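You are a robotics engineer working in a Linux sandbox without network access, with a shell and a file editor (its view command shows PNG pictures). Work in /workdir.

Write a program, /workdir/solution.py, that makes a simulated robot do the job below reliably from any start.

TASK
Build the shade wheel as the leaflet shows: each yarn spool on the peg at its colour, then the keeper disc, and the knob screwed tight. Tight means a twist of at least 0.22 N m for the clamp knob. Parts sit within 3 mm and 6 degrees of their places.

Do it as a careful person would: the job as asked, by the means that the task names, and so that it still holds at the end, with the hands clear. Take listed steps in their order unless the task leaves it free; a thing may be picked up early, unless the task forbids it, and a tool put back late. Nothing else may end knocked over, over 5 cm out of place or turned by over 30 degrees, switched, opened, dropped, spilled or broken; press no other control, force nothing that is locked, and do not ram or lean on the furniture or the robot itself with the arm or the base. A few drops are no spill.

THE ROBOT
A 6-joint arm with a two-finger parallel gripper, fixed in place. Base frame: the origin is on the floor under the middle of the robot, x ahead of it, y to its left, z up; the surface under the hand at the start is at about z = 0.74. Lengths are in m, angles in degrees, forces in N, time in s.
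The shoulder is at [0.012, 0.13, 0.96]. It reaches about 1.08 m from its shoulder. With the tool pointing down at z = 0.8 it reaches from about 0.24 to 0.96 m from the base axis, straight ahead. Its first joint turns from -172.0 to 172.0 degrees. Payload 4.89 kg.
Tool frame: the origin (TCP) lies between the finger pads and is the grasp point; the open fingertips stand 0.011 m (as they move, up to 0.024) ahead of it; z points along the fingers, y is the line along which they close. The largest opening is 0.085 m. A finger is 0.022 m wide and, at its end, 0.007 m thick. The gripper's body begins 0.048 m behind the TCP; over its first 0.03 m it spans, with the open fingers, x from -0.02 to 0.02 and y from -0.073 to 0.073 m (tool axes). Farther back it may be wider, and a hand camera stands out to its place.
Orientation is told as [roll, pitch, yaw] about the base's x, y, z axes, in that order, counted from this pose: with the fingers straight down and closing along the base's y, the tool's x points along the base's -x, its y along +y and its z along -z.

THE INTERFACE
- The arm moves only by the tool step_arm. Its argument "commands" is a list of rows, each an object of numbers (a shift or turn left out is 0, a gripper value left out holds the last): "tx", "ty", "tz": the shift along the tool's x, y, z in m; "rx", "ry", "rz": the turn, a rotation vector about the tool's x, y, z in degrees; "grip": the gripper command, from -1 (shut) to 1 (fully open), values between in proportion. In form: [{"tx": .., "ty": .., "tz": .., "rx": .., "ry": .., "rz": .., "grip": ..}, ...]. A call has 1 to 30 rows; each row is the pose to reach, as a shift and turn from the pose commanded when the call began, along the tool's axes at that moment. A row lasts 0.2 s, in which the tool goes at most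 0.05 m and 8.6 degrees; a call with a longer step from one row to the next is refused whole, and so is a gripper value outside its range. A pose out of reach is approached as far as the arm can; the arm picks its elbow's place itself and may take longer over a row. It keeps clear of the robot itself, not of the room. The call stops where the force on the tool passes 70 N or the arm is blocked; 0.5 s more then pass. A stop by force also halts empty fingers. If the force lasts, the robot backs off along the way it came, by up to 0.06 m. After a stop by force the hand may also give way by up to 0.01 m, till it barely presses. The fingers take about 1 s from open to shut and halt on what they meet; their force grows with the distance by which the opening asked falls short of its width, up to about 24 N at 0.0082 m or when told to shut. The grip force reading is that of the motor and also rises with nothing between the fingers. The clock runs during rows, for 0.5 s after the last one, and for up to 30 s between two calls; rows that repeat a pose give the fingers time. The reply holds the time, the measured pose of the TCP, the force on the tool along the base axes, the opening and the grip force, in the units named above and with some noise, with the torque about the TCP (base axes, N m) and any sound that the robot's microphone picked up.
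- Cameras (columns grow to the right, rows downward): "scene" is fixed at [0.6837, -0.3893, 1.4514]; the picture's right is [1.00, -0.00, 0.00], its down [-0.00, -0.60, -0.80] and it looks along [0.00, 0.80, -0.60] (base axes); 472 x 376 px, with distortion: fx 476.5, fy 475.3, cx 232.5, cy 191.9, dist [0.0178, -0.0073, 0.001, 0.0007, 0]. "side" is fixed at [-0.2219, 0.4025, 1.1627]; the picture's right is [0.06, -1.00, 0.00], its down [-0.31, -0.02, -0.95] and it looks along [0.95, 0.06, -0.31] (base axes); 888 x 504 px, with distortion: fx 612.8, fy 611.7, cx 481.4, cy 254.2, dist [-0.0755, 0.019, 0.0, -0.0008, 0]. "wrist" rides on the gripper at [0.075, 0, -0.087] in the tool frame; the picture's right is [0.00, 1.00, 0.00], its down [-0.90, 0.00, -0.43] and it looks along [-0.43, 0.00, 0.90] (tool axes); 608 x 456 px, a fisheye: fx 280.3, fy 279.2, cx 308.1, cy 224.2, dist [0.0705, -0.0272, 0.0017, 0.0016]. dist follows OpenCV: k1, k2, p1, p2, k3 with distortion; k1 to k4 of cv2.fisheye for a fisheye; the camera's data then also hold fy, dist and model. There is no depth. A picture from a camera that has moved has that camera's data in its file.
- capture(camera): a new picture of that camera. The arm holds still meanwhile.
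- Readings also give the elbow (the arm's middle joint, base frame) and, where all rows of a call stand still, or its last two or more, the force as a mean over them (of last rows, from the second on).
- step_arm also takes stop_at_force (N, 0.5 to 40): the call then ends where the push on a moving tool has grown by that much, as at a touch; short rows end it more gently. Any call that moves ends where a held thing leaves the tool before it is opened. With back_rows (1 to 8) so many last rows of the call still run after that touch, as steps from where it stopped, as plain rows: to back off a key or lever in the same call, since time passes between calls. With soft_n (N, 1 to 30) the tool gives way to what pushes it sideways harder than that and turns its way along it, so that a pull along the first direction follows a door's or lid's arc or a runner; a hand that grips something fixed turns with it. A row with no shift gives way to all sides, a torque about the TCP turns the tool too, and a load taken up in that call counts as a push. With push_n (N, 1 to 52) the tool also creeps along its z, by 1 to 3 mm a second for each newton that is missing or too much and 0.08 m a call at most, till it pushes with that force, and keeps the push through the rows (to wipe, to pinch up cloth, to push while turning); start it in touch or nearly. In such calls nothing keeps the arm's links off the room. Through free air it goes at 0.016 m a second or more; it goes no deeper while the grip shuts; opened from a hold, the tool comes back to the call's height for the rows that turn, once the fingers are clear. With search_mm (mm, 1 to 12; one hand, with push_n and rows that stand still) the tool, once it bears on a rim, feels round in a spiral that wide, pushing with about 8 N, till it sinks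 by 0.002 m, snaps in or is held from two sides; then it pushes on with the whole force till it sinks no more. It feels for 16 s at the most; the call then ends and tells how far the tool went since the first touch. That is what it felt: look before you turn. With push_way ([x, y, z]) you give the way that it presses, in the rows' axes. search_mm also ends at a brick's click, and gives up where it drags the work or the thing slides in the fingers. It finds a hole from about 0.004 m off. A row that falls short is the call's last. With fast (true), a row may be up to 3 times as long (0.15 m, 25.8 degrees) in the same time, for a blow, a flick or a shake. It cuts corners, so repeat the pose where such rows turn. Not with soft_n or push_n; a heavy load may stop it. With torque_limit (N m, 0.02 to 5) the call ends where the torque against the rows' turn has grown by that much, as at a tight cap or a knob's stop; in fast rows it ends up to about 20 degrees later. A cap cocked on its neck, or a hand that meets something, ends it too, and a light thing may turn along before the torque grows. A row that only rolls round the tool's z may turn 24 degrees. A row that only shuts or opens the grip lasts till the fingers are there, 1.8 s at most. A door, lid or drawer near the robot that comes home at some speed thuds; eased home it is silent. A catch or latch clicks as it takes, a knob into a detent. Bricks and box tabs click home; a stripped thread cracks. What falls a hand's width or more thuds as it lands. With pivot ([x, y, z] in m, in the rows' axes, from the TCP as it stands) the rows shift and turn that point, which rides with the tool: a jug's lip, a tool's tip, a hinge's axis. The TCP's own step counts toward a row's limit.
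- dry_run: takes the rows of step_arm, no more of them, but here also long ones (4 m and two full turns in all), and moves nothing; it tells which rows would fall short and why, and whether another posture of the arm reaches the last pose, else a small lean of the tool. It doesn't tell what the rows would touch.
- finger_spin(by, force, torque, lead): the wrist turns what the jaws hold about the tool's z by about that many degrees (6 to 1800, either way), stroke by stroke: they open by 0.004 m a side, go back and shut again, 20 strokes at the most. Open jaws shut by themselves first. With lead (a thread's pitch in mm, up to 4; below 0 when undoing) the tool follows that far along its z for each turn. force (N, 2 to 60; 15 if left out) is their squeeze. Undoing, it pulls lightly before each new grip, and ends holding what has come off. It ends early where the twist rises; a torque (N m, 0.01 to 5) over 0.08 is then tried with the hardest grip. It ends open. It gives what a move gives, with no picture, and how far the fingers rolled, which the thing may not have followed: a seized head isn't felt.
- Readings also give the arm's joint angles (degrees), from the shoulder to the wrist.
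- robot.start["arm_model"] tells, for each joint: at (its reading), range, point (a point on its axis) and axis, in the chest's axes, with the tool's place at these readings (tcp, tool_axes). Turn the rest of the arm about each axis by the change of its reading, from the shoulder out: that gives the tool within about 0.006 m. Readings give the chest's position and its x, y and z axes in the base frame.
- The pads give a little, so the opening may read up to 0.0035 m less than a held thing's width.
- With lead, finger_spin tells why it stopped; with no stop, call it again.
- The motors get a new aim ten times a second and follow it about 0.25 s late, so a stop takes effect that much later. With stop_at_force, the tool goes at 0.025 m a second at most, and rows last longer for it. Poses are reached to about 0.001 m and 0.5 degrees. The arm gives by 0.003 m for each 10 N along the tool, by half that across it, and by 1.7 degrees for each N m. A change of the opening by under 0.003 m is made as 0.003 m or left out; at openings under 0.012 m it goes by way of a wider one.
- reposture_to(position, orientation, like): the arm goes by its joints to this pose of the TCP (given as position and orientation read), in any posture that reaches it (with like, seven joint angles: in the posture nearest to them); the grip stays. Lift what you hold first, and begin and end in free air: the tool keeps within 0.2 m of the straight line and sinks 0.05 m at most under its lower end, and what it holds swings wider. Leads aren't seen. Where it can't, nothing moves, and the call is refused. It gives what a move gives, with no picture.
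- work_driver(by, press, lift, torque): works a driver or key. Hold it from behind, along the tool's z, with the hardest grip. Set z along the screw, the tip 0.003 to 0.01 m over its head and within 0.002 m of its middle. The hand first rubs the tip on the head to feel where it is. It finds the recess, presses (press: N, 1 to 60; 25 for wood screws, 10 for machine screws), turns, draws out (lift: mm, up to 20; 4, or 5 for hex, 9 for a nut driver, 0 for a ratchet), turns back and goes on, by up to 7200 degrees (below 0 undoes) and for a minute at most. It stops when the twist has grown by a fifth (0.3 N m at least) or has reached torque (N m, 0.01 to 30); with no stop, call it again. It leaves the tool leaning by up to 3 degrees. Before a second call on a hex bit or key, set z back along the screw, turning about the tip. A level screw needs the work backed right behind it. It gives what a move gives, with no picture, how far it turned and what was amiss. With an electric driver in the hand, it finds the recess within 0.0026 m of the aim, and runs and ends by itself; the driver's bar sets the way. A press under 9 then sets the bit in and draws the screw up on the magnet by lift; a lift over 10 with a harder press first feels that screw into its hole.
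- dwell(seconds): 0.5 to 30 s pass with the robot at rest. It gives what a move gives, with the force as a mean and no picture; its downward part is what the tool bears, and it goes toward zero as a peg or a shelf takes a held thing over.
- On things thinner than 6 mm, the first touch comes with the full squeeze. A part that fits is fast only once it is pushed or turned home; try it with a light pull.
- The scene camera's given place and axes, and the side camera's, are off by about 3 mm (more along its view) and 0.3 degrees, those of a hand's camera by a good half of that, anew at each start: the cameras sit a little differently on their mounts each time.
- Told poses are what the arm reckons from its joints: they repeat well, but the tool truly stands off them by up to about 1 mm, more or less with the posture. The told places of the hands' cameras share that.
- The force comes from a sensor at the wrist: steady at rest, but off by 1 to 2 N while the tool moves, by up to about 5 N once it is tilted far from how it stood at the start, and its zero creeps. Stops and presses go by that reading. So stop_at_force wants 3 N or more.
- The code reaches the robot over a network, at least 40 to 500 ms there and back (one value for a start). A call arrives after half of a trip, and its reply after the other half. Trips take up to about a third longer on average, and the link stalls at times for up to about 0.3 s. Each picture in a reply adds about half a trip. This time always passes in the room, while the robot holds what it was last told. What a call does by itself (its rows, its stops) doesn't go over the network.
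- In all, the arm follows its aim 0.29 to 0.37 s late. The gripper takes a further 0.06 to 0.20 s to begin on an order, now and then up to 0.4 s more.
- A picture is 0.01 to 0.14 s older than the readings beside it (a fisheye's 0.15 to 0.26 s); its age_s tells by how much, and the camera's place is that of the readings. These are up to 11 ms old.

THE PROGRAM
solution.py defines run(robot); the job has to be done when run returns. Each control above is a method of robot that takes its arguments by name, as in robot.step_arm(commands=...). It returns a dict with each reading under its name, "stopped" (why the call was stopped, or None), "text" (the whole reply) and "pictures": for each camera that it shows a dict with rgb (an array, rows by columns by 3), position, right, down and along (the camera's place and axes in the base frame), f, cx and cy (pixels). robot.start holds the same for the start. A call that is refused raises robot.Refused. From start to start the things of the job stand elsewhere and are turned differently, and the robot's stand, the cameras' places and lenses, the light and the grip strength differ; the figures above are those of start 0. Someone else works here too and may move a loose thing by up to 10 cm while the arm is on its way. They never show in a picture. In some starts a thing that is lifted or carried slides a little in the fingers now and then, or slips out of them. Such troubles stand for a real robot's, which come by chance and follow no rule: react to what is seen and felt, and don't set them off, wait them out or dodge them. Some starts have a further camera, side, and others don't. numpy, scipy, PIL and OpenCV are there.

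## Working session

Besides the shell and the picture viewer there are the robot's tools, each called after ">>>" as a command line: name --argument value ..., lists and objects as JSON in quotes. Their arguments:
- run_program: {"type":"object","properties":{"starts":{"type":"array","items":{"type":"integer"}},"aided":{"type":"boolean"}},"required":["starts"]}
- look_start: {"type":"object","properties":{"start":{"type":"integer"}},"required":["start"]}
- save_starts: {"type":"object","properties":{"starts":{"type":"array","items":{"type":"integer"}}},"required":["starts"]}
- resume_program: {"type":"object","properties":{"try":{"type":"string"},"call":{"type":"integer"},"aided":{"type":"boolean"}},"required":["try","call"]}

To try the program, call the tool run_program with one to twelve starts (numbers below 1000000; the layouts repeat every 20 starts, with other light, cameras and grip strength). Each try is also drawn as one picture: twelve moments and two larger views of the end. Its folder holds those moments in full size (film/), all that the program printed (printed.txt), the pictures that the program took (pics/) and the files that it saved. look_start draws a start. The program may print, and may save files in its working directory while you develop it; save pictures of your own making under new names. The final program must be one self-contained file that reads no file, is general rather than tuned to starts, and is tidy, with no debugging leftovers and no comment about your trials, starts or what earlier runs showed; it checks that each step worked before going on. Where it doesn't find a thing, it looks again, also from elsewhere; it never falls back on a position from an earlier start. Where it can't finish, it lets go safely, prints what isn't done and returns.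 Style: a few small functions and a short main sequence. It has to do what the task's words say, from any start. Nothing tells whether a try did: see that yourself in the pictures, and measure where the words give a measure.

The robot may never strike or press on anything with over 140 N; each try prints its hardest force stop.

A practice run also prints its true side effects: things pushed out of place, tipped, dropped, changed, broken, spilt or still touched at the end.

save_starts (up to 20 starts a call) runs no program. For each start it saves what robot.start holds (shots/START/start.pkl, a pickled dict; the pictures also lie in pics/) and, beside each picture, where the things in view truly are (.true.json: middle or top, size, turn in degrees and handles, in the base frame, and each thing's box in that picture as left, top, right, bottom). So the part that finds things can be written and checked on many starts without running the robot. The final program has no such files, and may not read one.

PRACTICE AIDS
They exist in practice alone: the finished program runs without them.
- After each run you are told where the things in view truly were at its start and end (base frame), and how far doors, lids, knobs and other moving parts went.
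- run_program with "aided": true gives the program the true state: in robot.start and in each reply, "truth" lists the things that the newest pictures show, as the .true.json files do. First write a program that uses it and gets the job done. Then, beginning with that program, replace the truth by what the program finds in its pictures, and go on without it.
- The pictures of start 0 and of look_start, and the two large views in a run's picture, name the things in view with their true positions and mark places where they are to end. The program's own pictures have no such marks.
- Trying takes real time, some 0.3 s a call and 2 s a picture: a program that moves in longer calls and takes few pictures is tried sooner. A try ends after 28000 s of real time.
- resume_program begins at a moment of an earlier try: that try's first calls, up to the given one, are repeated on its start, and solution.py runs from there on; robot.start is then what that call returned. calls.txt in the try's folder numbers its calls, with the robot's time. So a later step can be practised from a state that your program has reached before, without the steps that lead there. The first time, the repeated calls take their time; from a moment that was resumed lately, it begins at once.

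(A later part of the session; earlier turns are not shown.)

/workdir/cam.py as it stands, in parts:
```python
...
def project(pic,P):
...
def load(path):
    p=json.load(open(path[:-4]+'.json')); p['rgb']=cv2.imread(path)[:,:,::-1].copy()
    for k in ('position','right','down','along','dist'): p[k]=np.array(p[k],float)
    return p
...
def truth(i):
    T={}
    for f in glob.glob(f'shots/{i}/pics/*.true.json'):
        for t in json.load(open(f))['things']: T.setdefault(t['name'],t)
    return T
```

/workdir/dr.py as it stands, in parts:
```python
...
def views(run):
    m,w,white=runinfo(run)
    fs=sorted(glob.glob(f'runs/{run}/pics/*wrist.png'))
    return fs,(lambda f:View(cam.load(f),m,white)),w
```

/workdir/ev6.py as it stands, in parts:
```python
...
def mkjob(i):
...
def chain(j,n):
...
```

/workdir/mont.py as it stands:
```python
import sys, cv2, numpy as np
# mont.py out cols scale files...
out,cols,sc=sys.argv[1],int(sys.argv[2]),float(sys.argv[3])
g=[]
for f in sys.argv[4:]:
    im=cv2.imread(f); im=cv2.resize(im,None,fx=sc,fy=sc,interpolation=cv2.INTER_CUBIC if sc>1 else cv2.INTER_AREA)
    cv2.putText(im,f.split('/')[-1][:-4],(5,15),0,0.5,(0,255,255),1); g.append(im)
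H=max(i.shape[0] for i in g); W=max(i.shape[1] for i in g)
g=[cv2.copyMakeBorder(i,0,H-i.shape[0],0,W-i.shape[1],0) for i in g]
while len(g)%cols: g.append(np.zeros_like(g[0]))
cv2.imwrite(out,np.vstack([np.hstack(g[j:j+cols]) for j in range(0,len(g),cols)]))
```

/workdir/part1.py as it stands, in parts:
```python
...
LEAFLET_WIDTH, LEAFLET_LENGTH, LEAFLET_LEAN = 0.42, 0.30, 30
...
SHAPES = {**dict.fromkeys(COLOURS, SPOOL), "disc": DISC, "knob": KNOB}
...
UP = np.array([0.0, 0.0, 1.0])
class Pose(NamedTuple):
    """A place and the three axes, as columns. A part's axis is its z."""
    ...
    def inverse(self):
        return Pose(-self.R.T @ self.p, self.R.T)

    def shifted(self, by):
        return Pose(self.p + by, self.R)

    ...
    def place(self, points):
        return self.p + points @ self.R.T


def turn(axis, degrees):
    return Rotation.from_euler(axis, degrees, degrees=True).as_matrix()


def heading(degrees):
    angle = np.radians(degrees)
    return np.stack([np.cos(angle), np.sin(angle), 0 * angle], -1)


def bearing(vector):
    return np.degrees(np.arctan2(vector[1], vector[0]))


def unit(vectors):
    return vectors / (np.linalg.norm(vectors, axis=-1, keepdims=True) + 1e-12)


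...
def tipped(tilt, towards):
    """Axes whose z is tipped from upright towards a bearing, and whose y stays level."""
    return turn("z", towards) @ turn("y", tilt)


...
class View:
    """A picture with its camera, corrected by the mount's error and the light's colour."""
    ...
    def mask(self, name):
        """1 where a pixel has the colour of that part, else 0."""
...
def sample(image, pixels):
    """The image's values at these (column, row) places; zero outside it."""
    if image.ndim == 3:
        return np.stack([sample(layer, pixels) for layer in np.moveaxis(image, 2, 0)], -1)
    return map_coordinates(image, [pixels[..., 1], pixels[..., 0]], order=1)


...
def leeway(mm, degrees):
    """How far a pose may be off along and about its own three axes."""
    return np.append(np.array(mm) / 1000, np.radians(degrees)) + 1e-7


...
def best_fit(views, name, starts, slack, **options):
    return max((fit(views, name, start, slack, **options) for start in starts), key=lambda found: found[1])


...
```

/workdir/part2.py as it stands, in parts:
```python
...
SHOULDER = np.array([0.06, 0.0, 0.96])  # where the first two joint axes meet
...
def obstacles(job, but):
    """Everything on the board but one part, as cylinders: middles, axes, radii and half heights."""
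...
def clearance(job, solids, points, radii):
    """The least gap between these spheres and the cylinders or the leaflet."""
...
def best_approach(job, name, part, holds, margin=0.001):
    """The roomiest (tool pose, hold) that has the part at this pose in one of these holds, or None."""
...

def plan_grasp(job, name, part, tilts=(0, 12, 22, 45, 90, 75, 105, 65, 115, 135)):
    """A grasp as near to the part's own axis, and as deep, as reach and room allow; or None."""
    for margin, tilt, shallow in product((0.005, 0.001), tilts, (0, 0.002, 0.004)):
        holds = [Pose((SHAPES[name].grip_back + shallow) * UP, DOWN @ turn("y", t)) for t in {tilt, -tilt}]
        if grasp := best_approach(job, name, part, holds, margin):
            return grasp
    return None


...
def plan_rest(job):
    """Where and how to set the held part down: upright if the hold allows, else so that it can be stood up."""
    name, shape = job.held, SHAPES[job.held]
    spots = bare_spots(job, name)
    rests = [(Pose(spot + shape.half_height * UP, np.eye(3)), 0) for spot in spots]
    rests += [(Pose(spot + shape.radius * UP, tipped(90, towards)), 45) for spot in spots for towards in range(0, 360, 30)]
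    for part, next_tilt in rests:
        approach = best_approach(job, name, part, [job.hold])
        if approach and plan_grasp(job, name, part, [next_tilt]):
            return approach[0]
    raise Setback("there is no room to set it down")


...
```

```bash
cd /workdir && cat dbg.py; cat ev6.py; cat dr.py
```

```text
# ---------------------------------------------------------------- DEBUG (development only)
def _debug():
    import functools, pickle
    g = globals(); log = open("debug.txt", "w")
    def show(x):
        if isinstance(x, Pose): return f"P({np.round(x.p*1e3,1).tolist()} t{angle_between(np.abs(x.z[2:]),np.ones(1)):.1f}@{bearing(x.z):.0f} x@{bearing(x.R[:,0]):.1f})"
        if isinstance(x, (tuple, list)) and len(x) < 4: return "(" + ", ".join(map(show, x)) + ")"
        if isinstance(x, (float, np.floating)): return f"{x:.3f}"
        if isinstance(x, (str, int, bool, np.bool_)) or x is None: return str(x)
        return "."
    state = {"depth": 0, "calls": 0}
    def wrap(name, extra=None):
        f = g[name]
        @functools.wraps(f)
        def w(*a, **k):
            state["depth"] += 1
            if name == "mount": state["name"] = a[1]
            try:
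                r = f(*a, **k)
            except Setback as e:
                print(" " * state["depth"], name, "SETBACK", e, file=log, flush=True); raise
            finally:
                state["depth"] -= 1
            if name == "plan_grasp" and len(a) > 3: return r
            print(" " * state["depth"], name, *[x for x in a if isinstance(x, str)], "->", show(r), extra(*a) if extra else "", file=log, flush=True)
            return r
        g[name] = w
    for n in ("measure_leaflet", "plan_grasp", "locate", "plan_rest", "pick", "slip_on", "mount", "tighten", "start_thread"):
        wrap(n)
    wrap("find_wheel", lambda j: f"{show(j.wheel)} mount {np.round(j.mount[:3]*1e3,1)} {np.degrees(j.mount[3:]).round(2)} white {j.white.round(2)}")
    wrap("survey", lambda j, *a: " ".join(f"{n}{show(p)}" for n, p in j.loose.items()))
    wrap("measure_hold", lambda j, v: f"hold {np.round(j.hold.p*1e3,1)} tilt {np.degrees(j.hold.z[:2]).round(1)} sup {state['sup']:.2f}")
    wrap("track_wheel", lambda j, v: f"{show(j.wheel)} sup {state['sup']:.2f}")
    fit0 = g["fit"]; bf0 = g["best_fit"]; mp0 = g["measure_part"]; loc0 = g["locate"]
    def fit_(*a, **k):
        r = fit0(*a, **k); state["sup"] = r[1]
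        if sys._getframe(1).f_code.co_name == "pick": print("    pregrasp", np.round((r[0].p - a[2].p) * 1e3, 1), f"sup {r[1]:.2f}", file=log)
        return r
    def bf_(*a, **k):
        r = bf0(*a, **k); state["sup"] = r[1]; return r
    def mp_(*a, **k):
        r = mp0(*a, **k)
        if a[1] == state.get("name") and r[1] > .45: print("      measure", a[1], show(r), file=log)
        return r
    import sys
    g["fit"], g["best_fit"], g["measure_part"] = fit_, bf_, mp_
    note0 = Arm.note
    def note(self, r):
        s = note0(self, r); state["calls"] += 1
        if s or sys._getframe(1).f_code.co_name == "spin_down" or (sys._getframe(1).f_code.co_name == "push" and sys._getframe(1).f_locals["options"]):
            print("    call", r["clock"], r["position"], r["orientation"], r["ft_force"], r["moment"], r["grip_width"], r["grip_force"], "TOUCH" if s and "changed by as much" in s else s, r.get("fingers rolled", ""), file=log, flush=True)
        return s
    Arm.note = note
    job0 = Job.__init__
    def init(self, robot):
        job0(self, robot); state["job"] = self
        arm = self.arm; state["cmd"] = arm.tool; lag = open("lag.txt", "w")
        class Proxy:
            def __getattr__(_, n):
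                f = getattr(robot, n)
                if n not in ("step_arm", "dwell", "finger_spin"): return f
                def w(**k):
                    r = f(**k)
                    t = Pose(np.array(r["position"]), Rotation.from_euler("xyz", r["orientation"], degrees=True).as_matrix() @ DOWN)
                    if n == "step_arm":
                        row = k["commands"][-1]; v = np.array([row.get(q, 0) for q in ("tx", "ty", "tz", "rx", "ry", "rz")]); v[3:] = np.radians(v[3:])
                        new = state["cmd"].nudged(v)
                        if r["stopped"] or "push_n" in k: new = new.shifted(UP * (t.p[2] - new.p[2]))
                        state["cmd"] = new
                    c = state["cmd"]
                    print(n, len(k.get("commands", ())), [q for q in k if q != "commands"], r["clock"], np.round((t.p - c.p) * 1e3, 1), Rotation.from_matrix(t.R @ c.R.T).as_rotvec(degrees=True).round(1), bool(r["stopped"]), file=lag, flush=True)
                    return r
                return w
        arm.robot = Proxy()
    Job.__init__ = init
_debug()
# planner on true layouts (+ random trouble)
import sys,time,pickle; from dr import *
exec(open('part2.py').read())
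from cam import truth
from ev1 import TN
class R: pass
def mkjob(i):
    T=truth(i); r=R(); r.start=pickle.load(open(f'shots/{i}/start.pkl','rb')); j=Job(r)
    w=T['wheel base']; j.wheel=Pose(np.array([*w['centre'][:2],.774]),turn('z',w['yaw']-90))
    sc=View(r.start['pictures']['scene']); j.overview=[sc]
    try: j.leaflet=pickle.load(open('/tmp/LF.pkl','rb'))[i]
    except KeyError:
        L=spot_leaflet(sc,j.wheel); j.leaflet=L.shifted(-.01*unit(L.z*[1,1,0]))
    for n in SHAPES:
        t=T.get(TN(n))
        if t is None: continue
        c=np.array(t['centre'])+[0,0,.001]; b=t['yaw']+90 if t['tilt']>60 else (225 if i not in(3,15,16) else 180)
        if t['tilt']>60 and heading(b)@(c-j.wheel.p)<0: b+=180
        j.loose[n]=Pose(c,tipped(t['tilt'],b))
    return j
def gap(j,n,tool):
    h=hand_spheres(SHAPES[n].grip_width+2*FINGER_GAP); return 1e3*clearance(j,obstacles(j,n),tool.place(h[:,:3]),h[:,3])
def chain(j,n):
    out=[]
    for _ in range(4):
        g=plan_grasp(j,n,j.loose[n])
        if g is None: return out+['NOGRASP']
        t=angle_between(g[1].z,-UP); out.append(f'{t:.0f}/l{angle_between(g[0].z,-UP):.0f}/g{gap(j,n,g[0]):.0f}')
        j.held,j.hold=n,g[1]
        if t<1:
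            a=best_approach(j,n,j.seat(n),[g[1]]); return out+['NOSEAT' if a is None else f'seat g{gap(j,n,a[0]):.0f}']
        try: tool=plan_rest(j)
        except Setback: return out+['NOREST']
        p=tool@j.hold; j.loose[n]=Pose(p.p,tipped(angle_between(p.z,UP),bearing(p.z)))
    return out+['LOOP']
if __name__=='__main__':
  for i in range(20):
    j=mkjob(i); t=time.time(); line=[]; seats=[]
    for n in SHAPES:
        if n in j.loose:
            c=chain(j,n); del j.loose[n]
            if len(c)!=2 or 'seat' not in c[-1] or int(c[0].split('g')[1])<10: line.append(n+':'+' '.join(c))
            if 'seat' in c[-1]: seats.append(int(c[-1][6:]))
        j.seated.append(n)
    print(i,' | '.join(line),'minseat',min(seats),f'{time.time()-t:.0f}s',flush=True)
import pickle; from part1 import *
def draw(view,name,pose,size=70,scale=4,mask=False):
    c=view.project(pose.p) if size<220 else np.array([304.,228]); 
    img=view.picture['rgb'].copy()
    if mask: img=(img*0.6+100*view.mask(name)[...,None]).astype(np.uint8)
    M=np.array([[scale,0,(size-c[0])*scale],[0,scale,(size-c[1])*scale]])
    out=cv2.warpAffine(img,M,(2*size*scale,2*size*scale),flags=cv2.INTER_CUBIC)
    for col,pts,nrm in outline(view,name,pose):
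        off=edge_offsets(view,col,pts,nrm,2); px=view.project(pts)
        for p,n,o in zip(px,nrm,off):
            q=M@np.r_[p,1]; cv2.circle(out,tuple(np.round(q).astype(int)),1,(255,255,255) if abs(o)<1 else (255,0,0),-1)
    return out
def save(ims,cols,f):
    h=max(i.shape[0] for i in ims); w=max(i.shape[1] for i in ims)
    ims=[cv2.copyMakeBorder(i,0,h-i.shape[0],0,w-i.shape[1],0) for i in ims]
    ims+= [np.zeros_like(ims[0])]*(-len(ims)%cols)
    cv2.imwrite(f,np.vstack([np.hstack(ims[i:i+cols]) for i in range(0,len(ims),cols)])[:,:,::-1])
import re,glob,cam
def runinfo(run):
    L=[l for l in open(f'runs/{run}/debug.txt') if 'find_wheel ->' in l][0]
    a=[np.array(x.replace(',',' ').split(),float) for x in re.findall(r'\[([^\]]*)\]',L)]
    yaw=float(re.search(r'x@([-\d.]+)',L).group(1))
    return np.r_[a[1]/1e3,np.radians(a[2])],Pose(a[0]/1e3,turn('z',yaw)),a[3]
def views(run):
    m,w,white=runinfo(run)
    fs=sorted(glob.glob(f'runs/{run}/pics/*wrist.png'))
    return fs,(lambda f:View(cam.load(f),m,white)),w
```

```bash
cd /workdir && nproc
time python ev6.py
```

```text
2
0 disc:12/l12/g106 0/l0/g68 seat g15 | knob:12/l12/g25 0/l0/g32 seat g7 minseat 7 1s
1  minseat 7 1s
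2 yellow:12/l12/g14 0/l0/g47 seat g14 minseat 7 1s
3  minseat 7 1s
4  minseat 7 1s
5  minseat 7 1s
6 yellow:105/l15/g3 45/l45/g7 0/l0/g36 seat g14 minseat 7 1s
7 green:90/l0/g119 45/l45/g6 0/l0/g34 seat g14 minseat 7 1s
8 red:90/l0/g9 45/l46/g6 0/l0/g34 seat g14 minseat 7 1s
9  minseat 7 1s
10 green:90/l0/g118 45/l45/g9 0/l0/g33 seat g14 minseat 7 1s
11  minseat 7 1s
12 yellow:105/l15/g57 45/l45/g26 0/l0/g32 seat g14 minseat 7 1s
13  minseat 7 1s
14  minseat 7 1s
15  minseat 7 1s
16  minseat 7 1s
17 teal:90/l0/g119 45/l46/g7 0/l0/g36 seat g14 | disc:12/l12/g81 0/l0/g143 seat g15 | knob:12/l12/g30 0/l0/g38 seat g7 minseat 7 1s
18 green:90/l0/g142 90/l0/g32 90/l0/g32 90/l0/g32 LOOP minseat 7 1s
19  minseat 7 1s
real	0m21.796s
user	0m21.721s
sys	0m0.081s
```

```bash
cd /workdir && ls runs | tail -30; ls runs/011_start6 | head; cat shots/6/pics/*scene*.true.json | head -60
```

```text
002_start0
003_start8
004_start1
005_start1
006_start1
007_start0
007_start10
007_start15
007_start17
007_start4
007_start5
007_start6
007_start7
008_start1
009_start8
010_start8
011_start0
011_start10
011_start12
011_start14
011_start17
011_start18
011_start4
011_start5
011_start6
011_start7
calls.txt
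debug.txt
film
film.png
lag.txt
pics
printed.txt
solution.py
{"time_s": 0.0, "things": [{"name": "wheel base", "centre": [0.591, 0.471, 0.803], "size": [0.22, 0.22, 0.108], "yaw": -45.0, "tilt": 0, "foot_top_z": [0.749, 0.857], "box": [228, 164, 312, 228]}, {"name": "red yarn spool", "centre": [0.346, 0.54, 0.771], "size": [0.036, 0.036, 0.045], "yaw": 6.0, "tilt": 0, "foot_top_z": [0.749, 0.794], "box": [178, 160, 191, 179]}, {"name": "orange yarn spool", "centre": [0.61, 0.081, 0.762], "size": [0.036, 0.036, 0.045], "yaw": 15.0, "tilt": 0, "foot_top_z": [0.74, 0.785], "box": [261, 317, 281, 344]}, {"name": "yellow yarn spool", "centre": [0.535, 0.769, 0.757], "size": [0.036, 0.036, 0.045], "yaw": -53.0, "tilt": 90, "foot_top_z": [0.735, 0.779], "box": [249, 127, 265, 141]}, {"name": "green yarn spool", "centre": [0.518, 0.293, 0.771], "size": [0.036, 0.036, 0.045], "yaw": -168.0, "tilt": 0, "foot_top_z": [0.749, 0.794], "box": [228, 229, 243, 251]}, {"name": "teal yarn spool", "centre": [0.308, 0.584, 0.771], "size": [0.036, 0.036, 0.045], "yaw": 135.0, "tilt": 0, "foot_top_z": [0.749, 0.794], "box": [168, 150, 181, 168]}, {"name": "blue yarn spool", "centre": [0.529, 0.649, 0.771], "size": [0.036, 0.036, 0.045], "yaw": -146.0, "tilt": 0, "foot_top_z": [0.749, 0.794], "box": [246, 143, 259, 160]}, {"name": "purple yarn spool", "centre": [0.686, 0.315, 0.771], "size": [0.036, 0.036, 0.045], "yaw": -146.0, "tilt": 0, "foot_top_z": [0.749, 0.794], "box": [299, 229, 317, 251]}, {"name": "pink yarn spool", "centre": [0.351, 0.663, 0.771], "size": [0.036, 0.036, 0.045], "yaw": 75.0, "tilt": 0, "foot_top_z": [0.749, 0.794], "box": [188, 137, 201, 154]}, {"name": "brown yarn spool", "centre": [0.433, 0.551, 0.771], "size": [0.036, 0.036, 0.045], "yaw": -137.0, "tilt": 0, "foot_top_z":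 [0.749, 0.794], "box": [209, 160, 222, 179]}, {"name": "keeper disc", "centre": [0.817, 0.273, 0.76], "size": [0.124, 0.124, 0.023], "yaw": 135.0, "tilt": 0, "foot_top_z": [0.749, 0.772], "box": [338, 243, 395, 289]}, {"name": "clamp knob", "centre": [0.725, 0.389, 0.762], "size": [0.036, 0.036, 0.027], "yaw": -48.0, "tilt": 0, "foot_top_z": [0.749, 0.776], "box": [316, 213, 331, 229]}, {"name": "tie-dyed t-shirt", "centre": [0.163, 0.795, 0.772], "corners": [[0.113, 0.678, 0.748], [0.201, 0.693, 0.742], [0.183, 0.915, 0.743], [0.127, 0.902, 0.744]], "top_z": 0.851, "own_corners": [[0.104, 0.848, 0.741], [0.161, 0.802, 0.741], [0.128, 0.691, 0.741], [0.179, 0.888, 0.741]], "lies_open": 0.21, "neck": [0.206, 0.719, 0.745], "box": [117, 94, 174, 146]}]}
```

```bash
cd /workdir && python - <<'EOF'
import json,glob,numpy as np
from cam import truth
for i in range(20):
    T=truth(i); w=np.array(T['wheel base']['centre'][:2])
    ex=[(n,np.round(t['centre'],2).tolist(),t.get('size'),round(float(np.hypot(*(np.array(t['centre'][:2])-w))),2)) for n,t in T.items() if not any(k in n for k in('spool','wheel','keeper','knob'))]
    print(i,w,ex)
EOF
python mont.py v/all.png 5 0.8 $(for i in $(seq 0 19); do ls shots/$i/pics/*scene.png; done)
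```

```text
0 [0.697 0.436] [('yarn board', [0.68, 0.41, 0.74], [0.82, 0.32, 0.009], 0.03)]
1 [0.514 0.398] [('yarn board', [0.54, 0.41, 0.74], [0.82, 0.32, 0.009], 0.03)]
2 [0.662 0.4  ] [('yarn board', [0.64, 0.38, 0.74], [0.82, 0.32, 0.009], 0.03)]
3 [ 0.585 -0.05 ] [('yarn board', [0.62, -0.08, 0.74], [0.82, 0.32, 0.009], 0.05), ('bandana', [0.59, -0.56, 0.76], None, 0.51)]
4 [0.662 0.471] []
5 [0.627 0.436] []
6 [0.591 0.471] [('tie-dyed t-shirt', [0.16, 0.8, 0.77], None, 0.54)]
7 [0.627 0.436] [('tie-dyed t-shirt', [0.2, 0.76, 0.77], None, 0.54)]
8 [0.641 0.402] [('yarn board', [0.64, 0.38, 0.74], [0.82, 0.32, 0.009], 0.02)]
9 [0.662 0.4  ] [('tie-dyed t-shirt', [0.23, 0.72, 0.77], None, 0.54)]
10 [0.52  0.471] [('yarn board', [0.5, 0.45, 0.74], [0.82, 0.32, 0.009], 0.03)]
11 [0.556 0.436] [('tie-dyed t-shirt', [0.13, 0.76, 0.77], None, 0.54)]
12 [0.614 0.418] [('tie-dyed t-shirt', [0.23, 0.8, 0.77], None, 0.54)]
13 [0.626 0.365] [('tie-dyed t-shirt', [0.2, 0.69, 0.77], None, 0.54)]
14 [0.621 0.412] [('tie-dyed t-shirt', [0.23, 0.72, 0.77], None, 0.5), ('yarn board', [0.64, 0.38, 0.74], [0.82, 0.32, 0.009], 0.04)]
15 [ 0.586 -0.222] []
16 [ 0.651 -0.085] [('yarn board', [0.62, -0.08, 0.74], [0.82, 0.32, 0.009], 0.03), ('bandana', [0.59, -0.56, 0.76], None, 0.48)]
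17 [0.733 0.4  ] [('yarn board', [0.71, 0.38, 0.74], [0.82, 0.32, 0.009], 0.03)]
18 [0.672 0.477] []
19 [0.614 0.394] []
```

View /workdir/v/all.png

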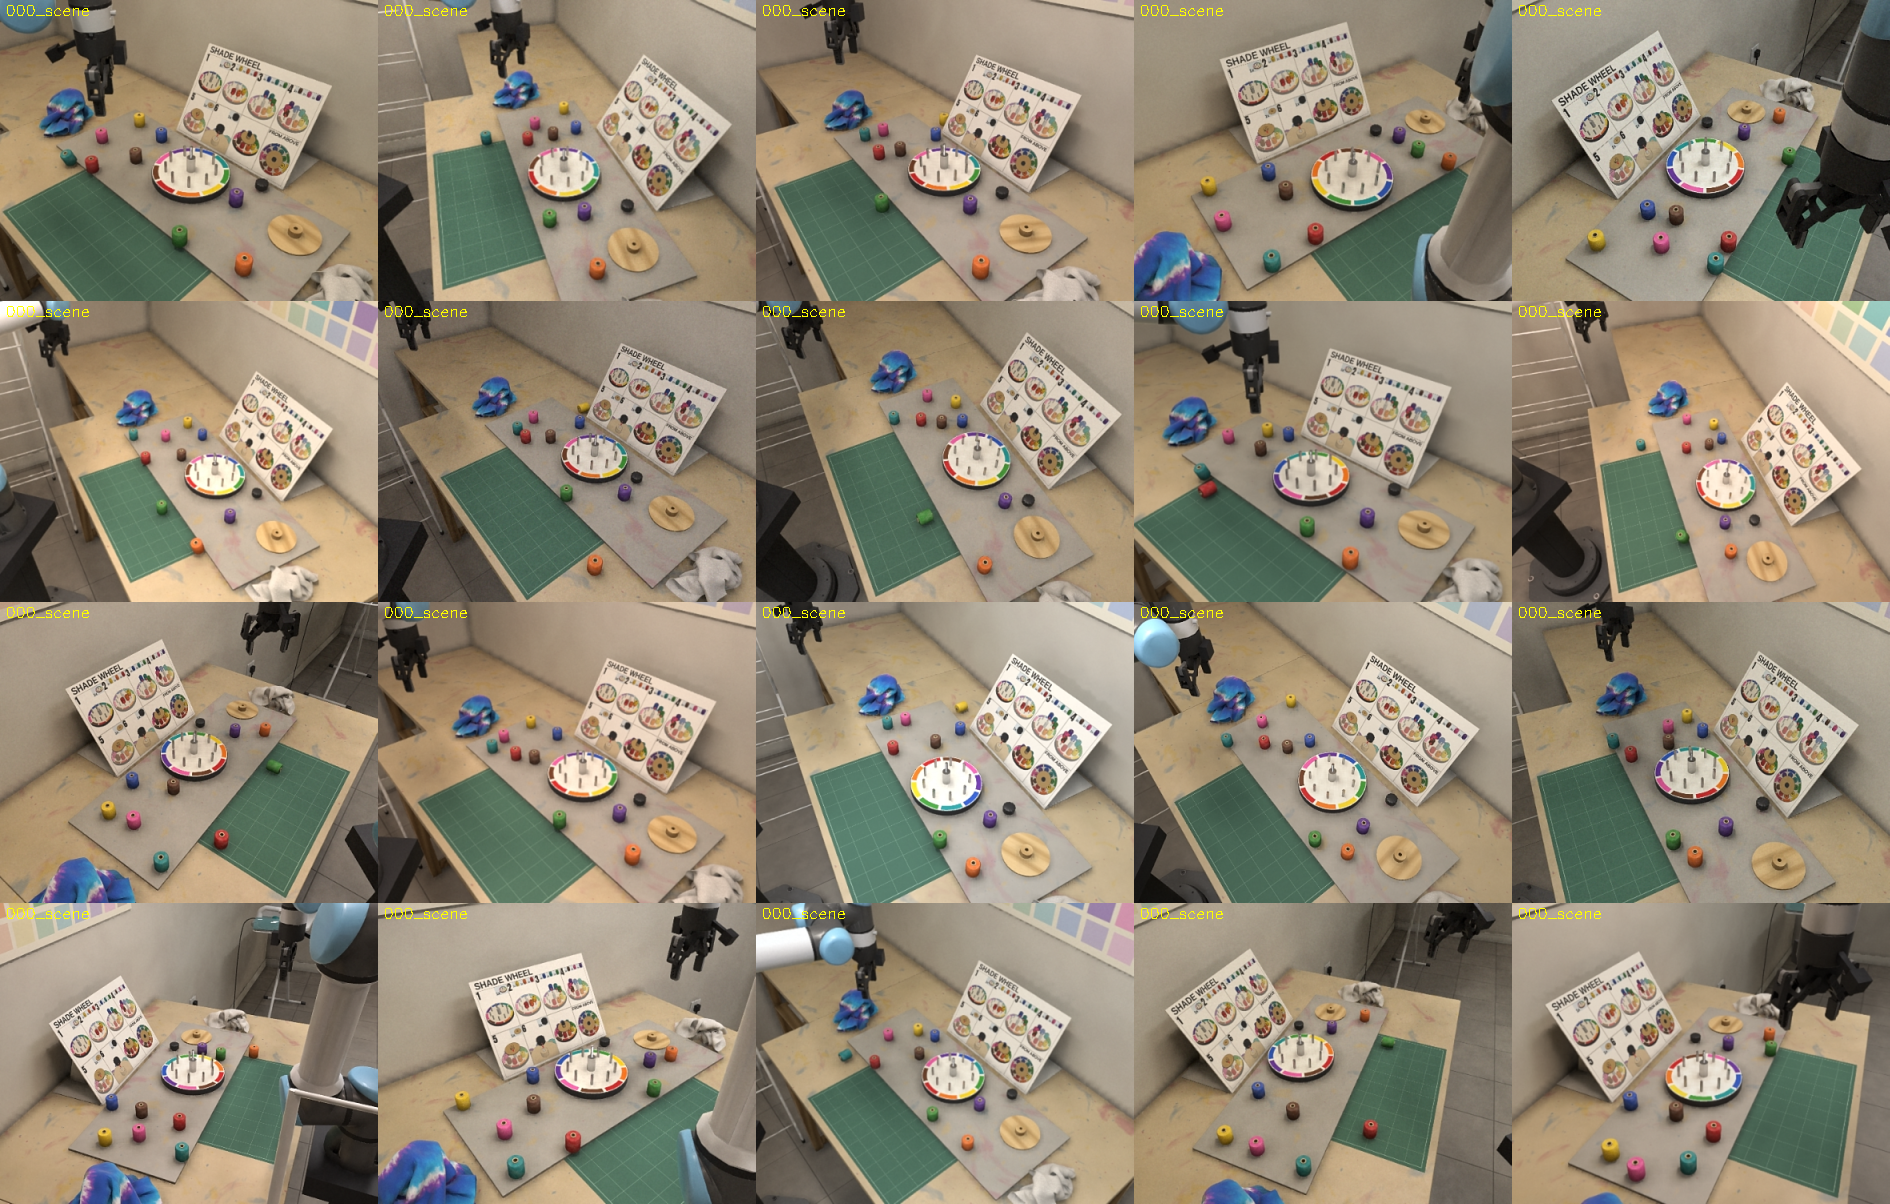

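```bash
cd /workdir && cp part2.py part2_ctx2.py && cp part1.py part1_ctx2.py && python - <<'EOF'
s=open('part2.py').read()
s=s.replace('''def plan_grasp(job, name, part, tilts=(0, 12, 22, 45, 90, 75, 105, 65, 115, 135)):
    """A grasp as near to the part's own axis, and as deep, as reach and room allow; or None."""
    for margin, tilt, shallow in product((0.005, 0.001), tilts, (0, 0.002, 0.004)):''','''def plan_grasp(job, name, part, tilts=(0, 12, 22, 45, 90, 75, 105, 65, 115, 135), margins=(0.005, 0.001)):
    """A grasp as near to the part's own axis, and as deep, as reach and room allow; or None."""
    for margin, tilt, shallow in product(margins, tilts, (0, 0.002, 0.004)):''')
s=s.replace('''    rests = [(Pose(spot + shape.half_height * UP, np.eye(3)), 0) for spot in spots]
    rests += [(Pose(spot + shape.radius * UP, tipped(90, towards)), 45) for spot in spots for towards in range(0, 360, 30)]
    for part, next_tilt in rests:
        approach = best_approach(job, name, part, [job.hold])
        if approach and plan_grasp(job, name, part, [next_tilt]):
            return approach[0]
''','''    upright = [Pose(spot + shape.half_height * UP, np.eye(3)) for spot in spots]
    lying = [Pose(spot + shape.radius * UP, tipped(90, towards)) for spot in spots for towards in range(0, 360, 30)]
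    for rests, next_tilt in ((upright, 0), (lying, 45)):
        for margin, part in product((0.018, 0.008), rests):
            approach = best_approach(job, name, part, [job.hold], margin)
            if approach and plan_grasp(job, name, part, [next_tilt], [margin]):
                return approach[0]
''')
open('part2.py','w').write(s)
EOF
time python ev6.py; cat runs/011_start7/debug.txt | grep -v "call\|measure " | cut -c1-220 | sed -n 1,70p
```

```text
0 disc:12/l12/g106 0/l0/g68 seat g15 | knob:12/l12/g25 0/l0/g32 seat g7 minseat 7 1s
1  minseat 7 1s
2 yellow:12/l12/g14 0/l0/g47 seat g14 minseat 7 1s
3  minseat 7 1s
4  minseat 7 1s
5  minseat 7 1s
6 yellow:105/l15/g3 45/l45/g12 0/l0/g36 seat g14 minseat 7 1s
7 green:90/l0/g119 45/l45/g21 0/l0/g34 seat g14 minseat 7 1s
8 red:90/l0/g9 45/l45/g15 0/l0/g34 seat g14 minseat 7 1s
9  minseat 7 1s
10 green:90/l0/g118 45/l45/g28 0/l0/g33 seat g14 minseat 7 1s
11  minseat 7 0s
12 yellow:105/l15/g57 45/l45/g26 0/l0/g32 seat g14 minseat 7 1s
13  minseat 7 1s
14  minseat 7 1s
15  minseat 7 1s
16  minseat 7 1s
17 teal:90/l0/g119 45/l45/g20 0/l0/g38 seat g14 | disc:12/l12/g81 0/l0/g143 seat g15 | knob:12/l12/g30 0/l0/g38 seat g7 minseat 7 1s
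18 green:90/l0/g142 45/l45/g16 0/l0/g36 seat g14 minseat 7 1s
19  minseat 7 1s
  track_wheel -> True P([626.2, 435.0, 773.9] t0.0@28 x@-135.1) sup 0.92
 find_wheel -> None P([626.2, 435.0, 773.9] t0.0@28 x@-135.1) mount [-0.3 -0.1  2.5] [-0.05  0.27  0.03] white [0.03 0.1 ]
 find_leaflet -> P([713.7, 578.3, 743.4] t30.0@45 x@44.8) 
 survey -> (., ., .) redP([398.7, 536.2, 771.1] t0.0@0 x@-131.2) orangeP([736.4, 104.6, 770.4] t0.0@0 x@119.9) yellowP([487.8, 660.2, 771.7] t0.0@0 x@-137.0) tealP([305.0, 513.7, 771.2] t0.0@0 x@75.8) blueP([538.0, 576.1
  locate red -> P([398.9, 535.8, 771.4] t0.0@0 x@-103.3) 
    pregrasp [-0.2  0.1  0.4] sup 1.00
  pick red -> True 
   measure_hold -> True hold [-1.  -0.3 13.6] tilt [-0.2 -0. ] sup 0.86
   track_wheel -> True P([626.3, 434.9, 773.9] t0.0@28 x@-135.0) sup 0.71
  slip_on -> None 
   track_wheel -> True P([626.3, 435.0, 773.9] t0.0@35 x@-135.0) sup 0.81
  locate red -> P([576.6, 386.0, 795.2] t0.0@0 x@-173.7) 
 mount red -> None 
  locate orange -> P([735.9, 105.0, 771.6] t0.0@0 x@-13.3) 
    pregrasp [ 0.1 -0.2  0.2] sup 1.00
  pick orange -> True 
   measure_hold -> True hold [-0.8 -0.4 13. ] tilt [-0.1  0. ] sup 0.78
   track_wheel -> True P([626.4, 434.8, 773.9] t0.0@36 x@-135.0) sup 0.87
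  slip_on -> None 
   track_wheel -> True P([626.1, 434.9, 773.9] t0.0@37 x@-135.0) sup 0.80
  locate orange -> P([619.8, 365.8, 795.3] t0.0@0 x@55.9) 
 mount orange -> None 
  locate yellow -> P([487.9, 660.1, 771.8] t0.0@0 x@55.0) 
    pregrasp [ 0.1  0.1 -0.3] sup 0.95
  pick yellow -> True 
   measure_hold -> True hold [ 0.4 -0.2 12.4] tilt [-0.2  0.1] sup 0.76
   track_wheel -> True P([626.3, 435.0, 773.9] t0.0@37 x@-135.0) sup 0.86
  slip_on -> None 
   track_wheel -> True P([626.2, 435.1, 773.9] t0.0@36 x@-135.0) sup 0.85
  locate yellow -> P([666.9, 377.7, 796.0] t0.0@0 x@-179.1) 
 mount yellow -> None 
  locate green -> P([540.2, 191.3, 757.3] t89.0@-134 x@45.9) 
    pregrasp [ 0.   0.2 -0.1] sup 0.73
  pick green -> False 
  plan_rest -> P([446.2, 435.1, 784.9] t0.0@-0 x@90.0) 
  measure_hold -> True hold [-0.4 -0.3 17.3] tilt [57.3  0. ] sup 0.85
  plan_rest -> P([446.4, 435.7, 784.8] t0.7@-90 x@90.0) 
  locate green -> P([445.8, 436.2, 767.5] t89.0@90 x@90.0) 
    pregrasp [-0.1 -0.4 -0.5] sup 0.88
  pick green -> False 
  plan_rest -> P([446.2, 425.5, 781.5] t45.0@90 x@-90.0) 
  measure_hold -> True hold [-1.8  0.5 14.4] tilt [-41.6  -0.2] sup 0.58
  plan_rest -> P([446.6, 423.5, 780.5] t46.5@90 x@-89.8) 
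  locate green -> P([447.4, 434.2, 771.4] t0.0@0 x@-58.2) 
    pregrasp [-0.3  0.1  0.5] sup 1.00
  pick green -> True 
   measure_hold -> True hold [-0.   0.1 14. ] tilt [-0.6  0.1] sup 0.85
   track_wheel -> True P([626.0, 435.1, 773.9] t0.0@36 x@-135.0) sup 0.81
  slip_on -> None 
   track_wheel -> True P([626.3, 435.1, 773.9] t0.0@23 x@-135.0) sup 0.83
  locate green -> P([694.1, 416.4, 795.8] t0.0@0 x@-142.2) 
 mount green -> None 
  locate teal -> P([305.2, 512.9, 771.8] t0.0@0 x@31.1) 
    pregrasp [0.3 0.4 0.3] sup 0.89
  pick teal -> True 
   measure_hold -> True hold [ 0.1  0.4 13.9] tilt [-0.4  0.2] sup 0.81
   track_wheel -> True P([626.4, 435.2, 773.9] t0.0@26 x@-135.1) sup 0.76
  slip_on -> None 
   track_wheel -> True P([626.2, 435.2, 773.9] t0.0@27 x@-135.0) sup 0.73
  locate teal -> P([689.9, 464.3, 795.7] t0.0@0 x@164.9) 
 mount teal -> None 
  locate blue -> P([538.1, 576.1, 771.6] t0.0@0 x@-34.6) 
    pregrasp [-0.2 -0.1  0.5] sup 1.00
  pick blue -> True 
   measure_hold -> True hold [-0.7  0.5 15.2] tilt [-1.1  0.1] sup 0.82
   track_wheel -> True P([625.9, 435.2, 773.9] t0.0@28 x@-135.1) sup 0.70
  slip_on -> None 
   track_wheel -> True P([626.2, 435.2, 773.9] t0.0@28 x@-135.0) sup 0.66
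  locate blue -> P([656.2, 497.9, 795.8] t0.0@0 x@-164.5) 
 mount blue -> None 
real	0m21.247s
user	0m20.807s
sys	0m0.134s
```

```bash
cd /workdir && cat > ev7.py <<'EOF'
# stress: moved / toppled parts
from ev6 import *
import collections
rng=np.random.default_rng(int(sys.argv[1])); cnt=collections.Counter(); bad=[]
for trial in range(int(sys.argv[2])):
    i=int(rng.integers(20)); j=mkjob(i)
    names=[n for n in SHAPES if n in j.loose]; n=names[rng.integers(len(names))]
    for m in SHAPES:
        if m==n: break
        j.loose.pop(m,None); j.seated.append(m)
    p0=j.loose[n].p; sh=SHAPES[n]
    for _ in range(100):
        p=p0+heading(rng.uniform(0,360))*rng.uniform(.03,.1)
        lying=n!='disc' and rng.random()<.4
        onboard=abs((p-j.leaflet.p)@unit(j.leaflet.z*[1,1,0])+.172)<.16
        p[2]=(.749 if onboard else .74)+(sh.radius if lying else sh.half_height)
        if clearance(j,obstacles(j,n),p[None],np.array([sh.radius+.005*lying]))>.008: break
    j.loose[n]=Pose(p,tipped(90,rng.uniform(0,360)) if lying else np.eye(3)); P=j.loose[n]
    t=time.time(); c=chain(j,n); key=('lying ' if lying else 'up ')+('ok' if 'seat' in c[-1] else c[-1]); cnt[key]+=1
    if 'seat' not in c[-1]:
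        j.loose[n]=P
        print(i,n,'lying' if lying else 'up',np.round(p,3),f'r{np.hypot(*(p-SHOULDER)[:2]):.2f} w{np.hypot(*(p-j.wheel.p)[:2]):.2f} lf{np.round(j.leaflet.inverse().place(p[None])[0],3)} cl{clearance(j,obstacles(j,n),p[None],np.array([sh.radius])):.3f}',c,f'{time.time()-t:.0f}s',flush=True)
print(cnt)
EOF
(timeout 500 python ev7.py 1 300 > /tmp/s1.txt &) ; timeout 500 python ev7.py 2 300 > /tmp/s2.txt; sleep 5; cat /tmp/s1.txt /tmp/s2.txt
```

```text
1 knob up [0.819 0.365 0.754] r0.84 w0.31 lf[ 0.003 -0.245  0.013] cl0.017 ['NOGRASP'] 0s
Counter({'up ok': 198, 'lying ok': 101, 'up NOGRASP': 1})
0 knob up [0.968 0.345 0.754] r0.97 w0.29 lf[-0.015 -0.256  0.001] cl0.031 ['NOGRASP'] 0s
4 knob up [0.946 0.406 0.754] r0.97 w0.29 lf[ 0.006 -0.247  0.013] cl0.019 ['NOGRASP'] 0s
3 red lying [0.443 0.106 0.758] r0.40 w0.21 lf[-0.302  0.199 -0.158] cl0.083 ['NOGRASP'] 0s
Counter({'up ok': 196, 'lying ok': 101, 'up NOGRASP': 2, 'lying NOGRASP': 1})
```

```bash
cd /workdir && for r in runs/009_start8 runs/011_*; do echo "$r: $(cat $r/printed.txt | tr '\n' ';' | cut -c1-400)"; done; grep -h "measure_hold" runs/011_*/debug.txt | awk '{print}' | sed 's/.*hold \[//' | python -c "
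import sys,re,numpy as np
A=np.array([[float(x) for x in re.findall(r'-?\d+\.?\d*',l)] for l in sys.stdin if 'tilt' in l])
B=A[np.abs(A[:,3])<20]
print(len(A)); print(np.round(np.percentile(B,[0,5,50,95,100],axis=0),2))
print(B[np.argsort(-np.abs(B[:,0]))[:8]]); print(B[np.argsort(-np.abs(B[:,3]))[:8]])
"; grep -h "left the tool\|leaves\|no longer\|slipped" runs/011_*/debug.txt | cut -c1-250 | head -20
```

```text
runs/009_start8: 
runs/011_start0: brown: it has moved;The shade wheel is built and its knob is tight.;
runs/011_start10: green: the fingers missed it;The shade wheel is built and its knob is tight.;
runs/011_start12: yellow: there is no room to grasp it;yellow: there is no room to grasp it;yellow: there is no room to grasp it;yellow: there is no room to grasp it;yellow: there is no room to grasp it;yellow: there is no room to grasp it;yellow: there is no room to grasp it;Stopped: the yellow part could not be put on. Not done: yellow, green, teal, blue, purple, pink, brown, disc, knob;
runs/011_start14: purple: it has moved;The shade wheel is built and its knob is tight.;
runs/011_start17: purple: stopped in row 5: the held thing left the tool; the commanded pose is now the measured one;The shade wheel is built and its knob is tight.;
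runs/011_start18: The shade wheel is built and its knob is tight.;
runs/011_start4: red: it has moved;The shade wheel is built and its knob is tight.;
runs/011_start5: yellow: stopped in row 6: the held thing left the tool; the commanded pose is now the measured one;disc: stopped in row 5: the held thing left the tool; the commanded pose is now the measured one;The shade wheel is built and its knob is tight.;
runs/011_start6: yellow: there is no room to grasp it;yellow: there is no room to grasp it;yellow: there is no room to grasp it;yellow: there is no room to grasp it;yellow: there is no room to grasp it;yellow: there is no room to grasp it;yellow: there is no room to grasp it;Stopped: the yellow part could not be put on. Not done: yellow, green, teal, blue, purple, pink, brown, disc, knob;
runs/011_start7: The shade wheel is built and its knob is tight.;
103
[[ -1.2   -0.8   12.4  -11.6   -0.3    0.69]
 [ -1.03  -0.5   13.17  -1.73  -0.2    0.74]
 [ -0.2    0.1   14.2   -0.5    0.     0.82]
 [  0.7    0.5   19.6    0.63   0.13   0.89]
 [  1.3    0.7   20.3    1.5    0.2    0.93]]
[[ 1.3   0.1  14.3  -1.7   0.    0.91]
 [-1.2  -0.1  14.8  -0.9  -0.3   0.84]
 [-1.2   0.3  14.2  -0.7  -0.1   0.84]
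 [-1.1  -0.2  13.9  -0.3   0.    0.85]
 [-1.1   0.3  14.2  -0.4  -0.1   0.84]
 [-1.1   0.6  14.2  -1.2  -0.    0.78]
 [-1.   -0.3  13.6  -0.2  -0.    0.86]
 [-1.   -0.4  14.4  -0.4  -0.    0.81]]
[[ -0.3    0.2   19.2  -11.6    0.1    0.76]
 [  0.     0.5   16.   -11.     0.     0.75]
 [  0.9    0.5   20.3  -10.7   -0.2    0.75]
 [ -0.2    0.3   13.7   -6.6    0.     0.74]
 [ -0.8    0.1   15.2   -1.8   -0.1    0.89]
 [  1.3    0.1   14.3   -1.7    0.     0.91]
 [ -0.3    0.1   14.5   -1.7   -0.1    0.86]
 [ -0.4    0.1   15.6    1.5    0.     0.81]]
    call 434.4 [0.8284, 0.2829, 0.8726] [0.2, 0.0, -31.7] [0.2, 0.2, -0.1] [-0.03, 0.03, -0.01] 0.0 19.5 stopped in row 5: the held thing left the tool; the commanded pose is now the measured one 
   pick SETBACK stopped in row 5: the held thing left the tool; the commanded pose is now the measured one
    call 191.1 [0.4445, 0.7096, 0.8808] [0.1, -0.1, 63.0] [-0.3, -1.1, -0.9] [0.16, -0.02, 0.0] 0.0 18.1 stopped in row 6: the held thing left the tool; the commanded pose is now the measured one 
   pick SETBACK stopped in row 6: the held thing left the tool; the commanded pose is now the measured one
    call 603.8 [0.8743, 0.2292, 0.8705] [-0.1, 0.0, 12.4] [-0.7, -1.1, -0.3] [0.14, -0.07, 0.0] 0.0 16.0 stopped in row 5: the held thing left the tool; the commanded pose is now the measured one 
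   pick SETBACK stopped in row 5: the held thing left the tool; the commanded pose is now the measured one
```

```bash
cd /workdir && ls runs/011_start6/pics | head -14; cat > ev8.py <<'EOF'
from dr import *
import time
from cam import load
LF=pickle.load(open('/tmp/LF.pkl','rb'))
def spot2(views, wheel):
    inside, outside = (
        np.array([(0, side * (LEAFLET_WIDTH / 2 + out), z) for side in (-1, 1) for z in np.linspace(0.02, 0.28, 10)]
                 + [(0, y, z) for z in (-out, LEAFLET_LENGTH + out) for y in np.linspace(-0.19, 0.19, 14)])
        for out in (-0.006, 0.01))
    offsets = np.array(list(product(np.arange(0.1, 0.36, 0.007), np.arange(-0.15, 0.15, 0.01), [-0.03])))
    best, pose = -np.inf, None
    med=[np.median(v.mask("paper")) for v in views]
    for yaw in bearing(wheel.p) + np.arange(-60, 61, 2):
        feet, axes = wheel.p + offsets @ turn("z", yaw).T, tipped(LEAFLET_LEAN, yaw)
        score=0
        for view,m in zip(views,med):
            paper, beside = (sample(view.mask("paper"), view.project(feet[:, None] + edge @ axes.T)) for edge in (inside, outside))
            score = score+(np.clip(paper - beside, -0.2, 0.2) * (beside > 0) * (paper > m)).mean(1)
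        if score.max() > best:
            best, pose = score.max(), Pose(feet[score.argmax()], axes)
    return pose,best
for i in sorted(LF):
    fs,V,w=views(f'011_start{i}')
    first=[f for f in fs if '/000_' not in f]
    ov=[V(f) for f in first[5:8]]; sc=View(load(f'shots/{i}/pics/000_scene.png'))
    out=[]
    for vs in ([sc],ov,[sc]+ov):
        t=time.time(); r,b=spot2(vs,w); dt=time.time()-t
        starts = [r.shifted(turn("z", bearing(r.z)) @ [x, y, 0]) for x in (-0.015, 0, 0.015) for y in (-0.02, 0, 0.02)]
        p,s=best_fit(ov, "leaflet", starts, leeway([10, 10, 3], [2, 1, 2]), reaches=(12, 8, 5, 3, 2))
        out.append(f'{b:.2f} {np.round((r.p-LF[i].p)*1e3)} {bearing(r.z)-bearing(LF[i].z):.0f} -> {np.linalg.norm(p.p-LF[i].p)*1e3:.0f} s{s:.2f} {dt:.1f}s')
    print(i,' | '.join(out))
EOF
python ev8.py
```

```text
000_scene.json
000_scene.png
000_side.json
000_side.png
000_wrist.json
000_wrist.png
001_scene.json
001_scene.png
005_wrist.json
005_wrist.png
008_wrist.json
008_wrist.png
013_wrist.json
013_wrist.png
0 0.19 [ 6. 16. -3.] -1 -> 0 s0.58 0.5s | 0.29 [11.  1. -3.] 1 -> 0 s0.58 1.8s | 0.44 [ 1. 11. -3.] -1 -> 0 s0.58 2.2s
4 0.19 [ 8.  2. -2.] -1 -> 0 s0.60 0.5s | 0.30 [ 1.  9. -2.] -1 -> 0 s0.60 1.8s | 0.43 [ 1.  9. -2.] -1 -> 0 s0.60 2.3s
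5 0.20 [-7.  9. -2.] -1 -> 0 s0.60 0.5s | 0.33 [ 5.  7. -2.] -1 -> 0 s0.60 1.8s | 0.47 [ 3. -2. -2.] 1 -> 0 s0.60 2.3s
6 0.20 [-2. 10. -3.] 0 -> 0 s0.60 0.5s | 0.34 [ 5.  3. -3.] 0 -> 0 s0.60 1.9s | 0.50 [ 0. -2. -3.] 0 -> 0 s0.60 2.3s
7 0.19 [-4. 24. -3.] 0 -> 0 s0.62 0.5s | 0.34 [ 5.  5. -3.] 0 -> 0 s0.62 1.7s | 0.48 [ 3.  9. -3.] -2 -> 0 s0.62 2.2s
10 0.18 [26. -6. -3.] -1 -> 0 s0.59 0.5s | 0.31 [ 0. 10. -3.] -1 -> 0 s0.59 1.7s | 0.40 [ 0. 10. -3.] -1 -> 0 s0.59 2.1s
12 0.20 [ 9. 10. -2.] 2 -> 0 s0.57 0.4s | 0.29 [ 7. 12. -2.] -0 -> 0 s0.57 1.9s | 0.46 [ 2.  7. -2.] -0 -> 0 s0.57 2.4s
14 0.20 [-6.  6. -2.] 0 -> 0 s0.61 0.5s | 0.32 [ 6.  4. -2.] 0 -> 0 s0.61 2.0s | 0.41 [ 1. -1. -2.] 0 -> 0 s0.61 2.4s
17 0.20 [-4.  5. -2.] -0 -> 0 s0.61 0.5s | 0.31 [-4.  5. -2.] -0 -> 0 s0.61 1.9s | 0.51 [-4.  5. -2.] -0 -> 0 s0.61 2.4s
18 0.18 [12. -5. -2.] 1 -> 0 s0.57 0.5s | 0.31 [ 5.  2. -2.] 1 -> 0 s0.57 1.6s | 0.42 [-0. -3. -2.] 1 -> 0 s0.57 1.9s
```

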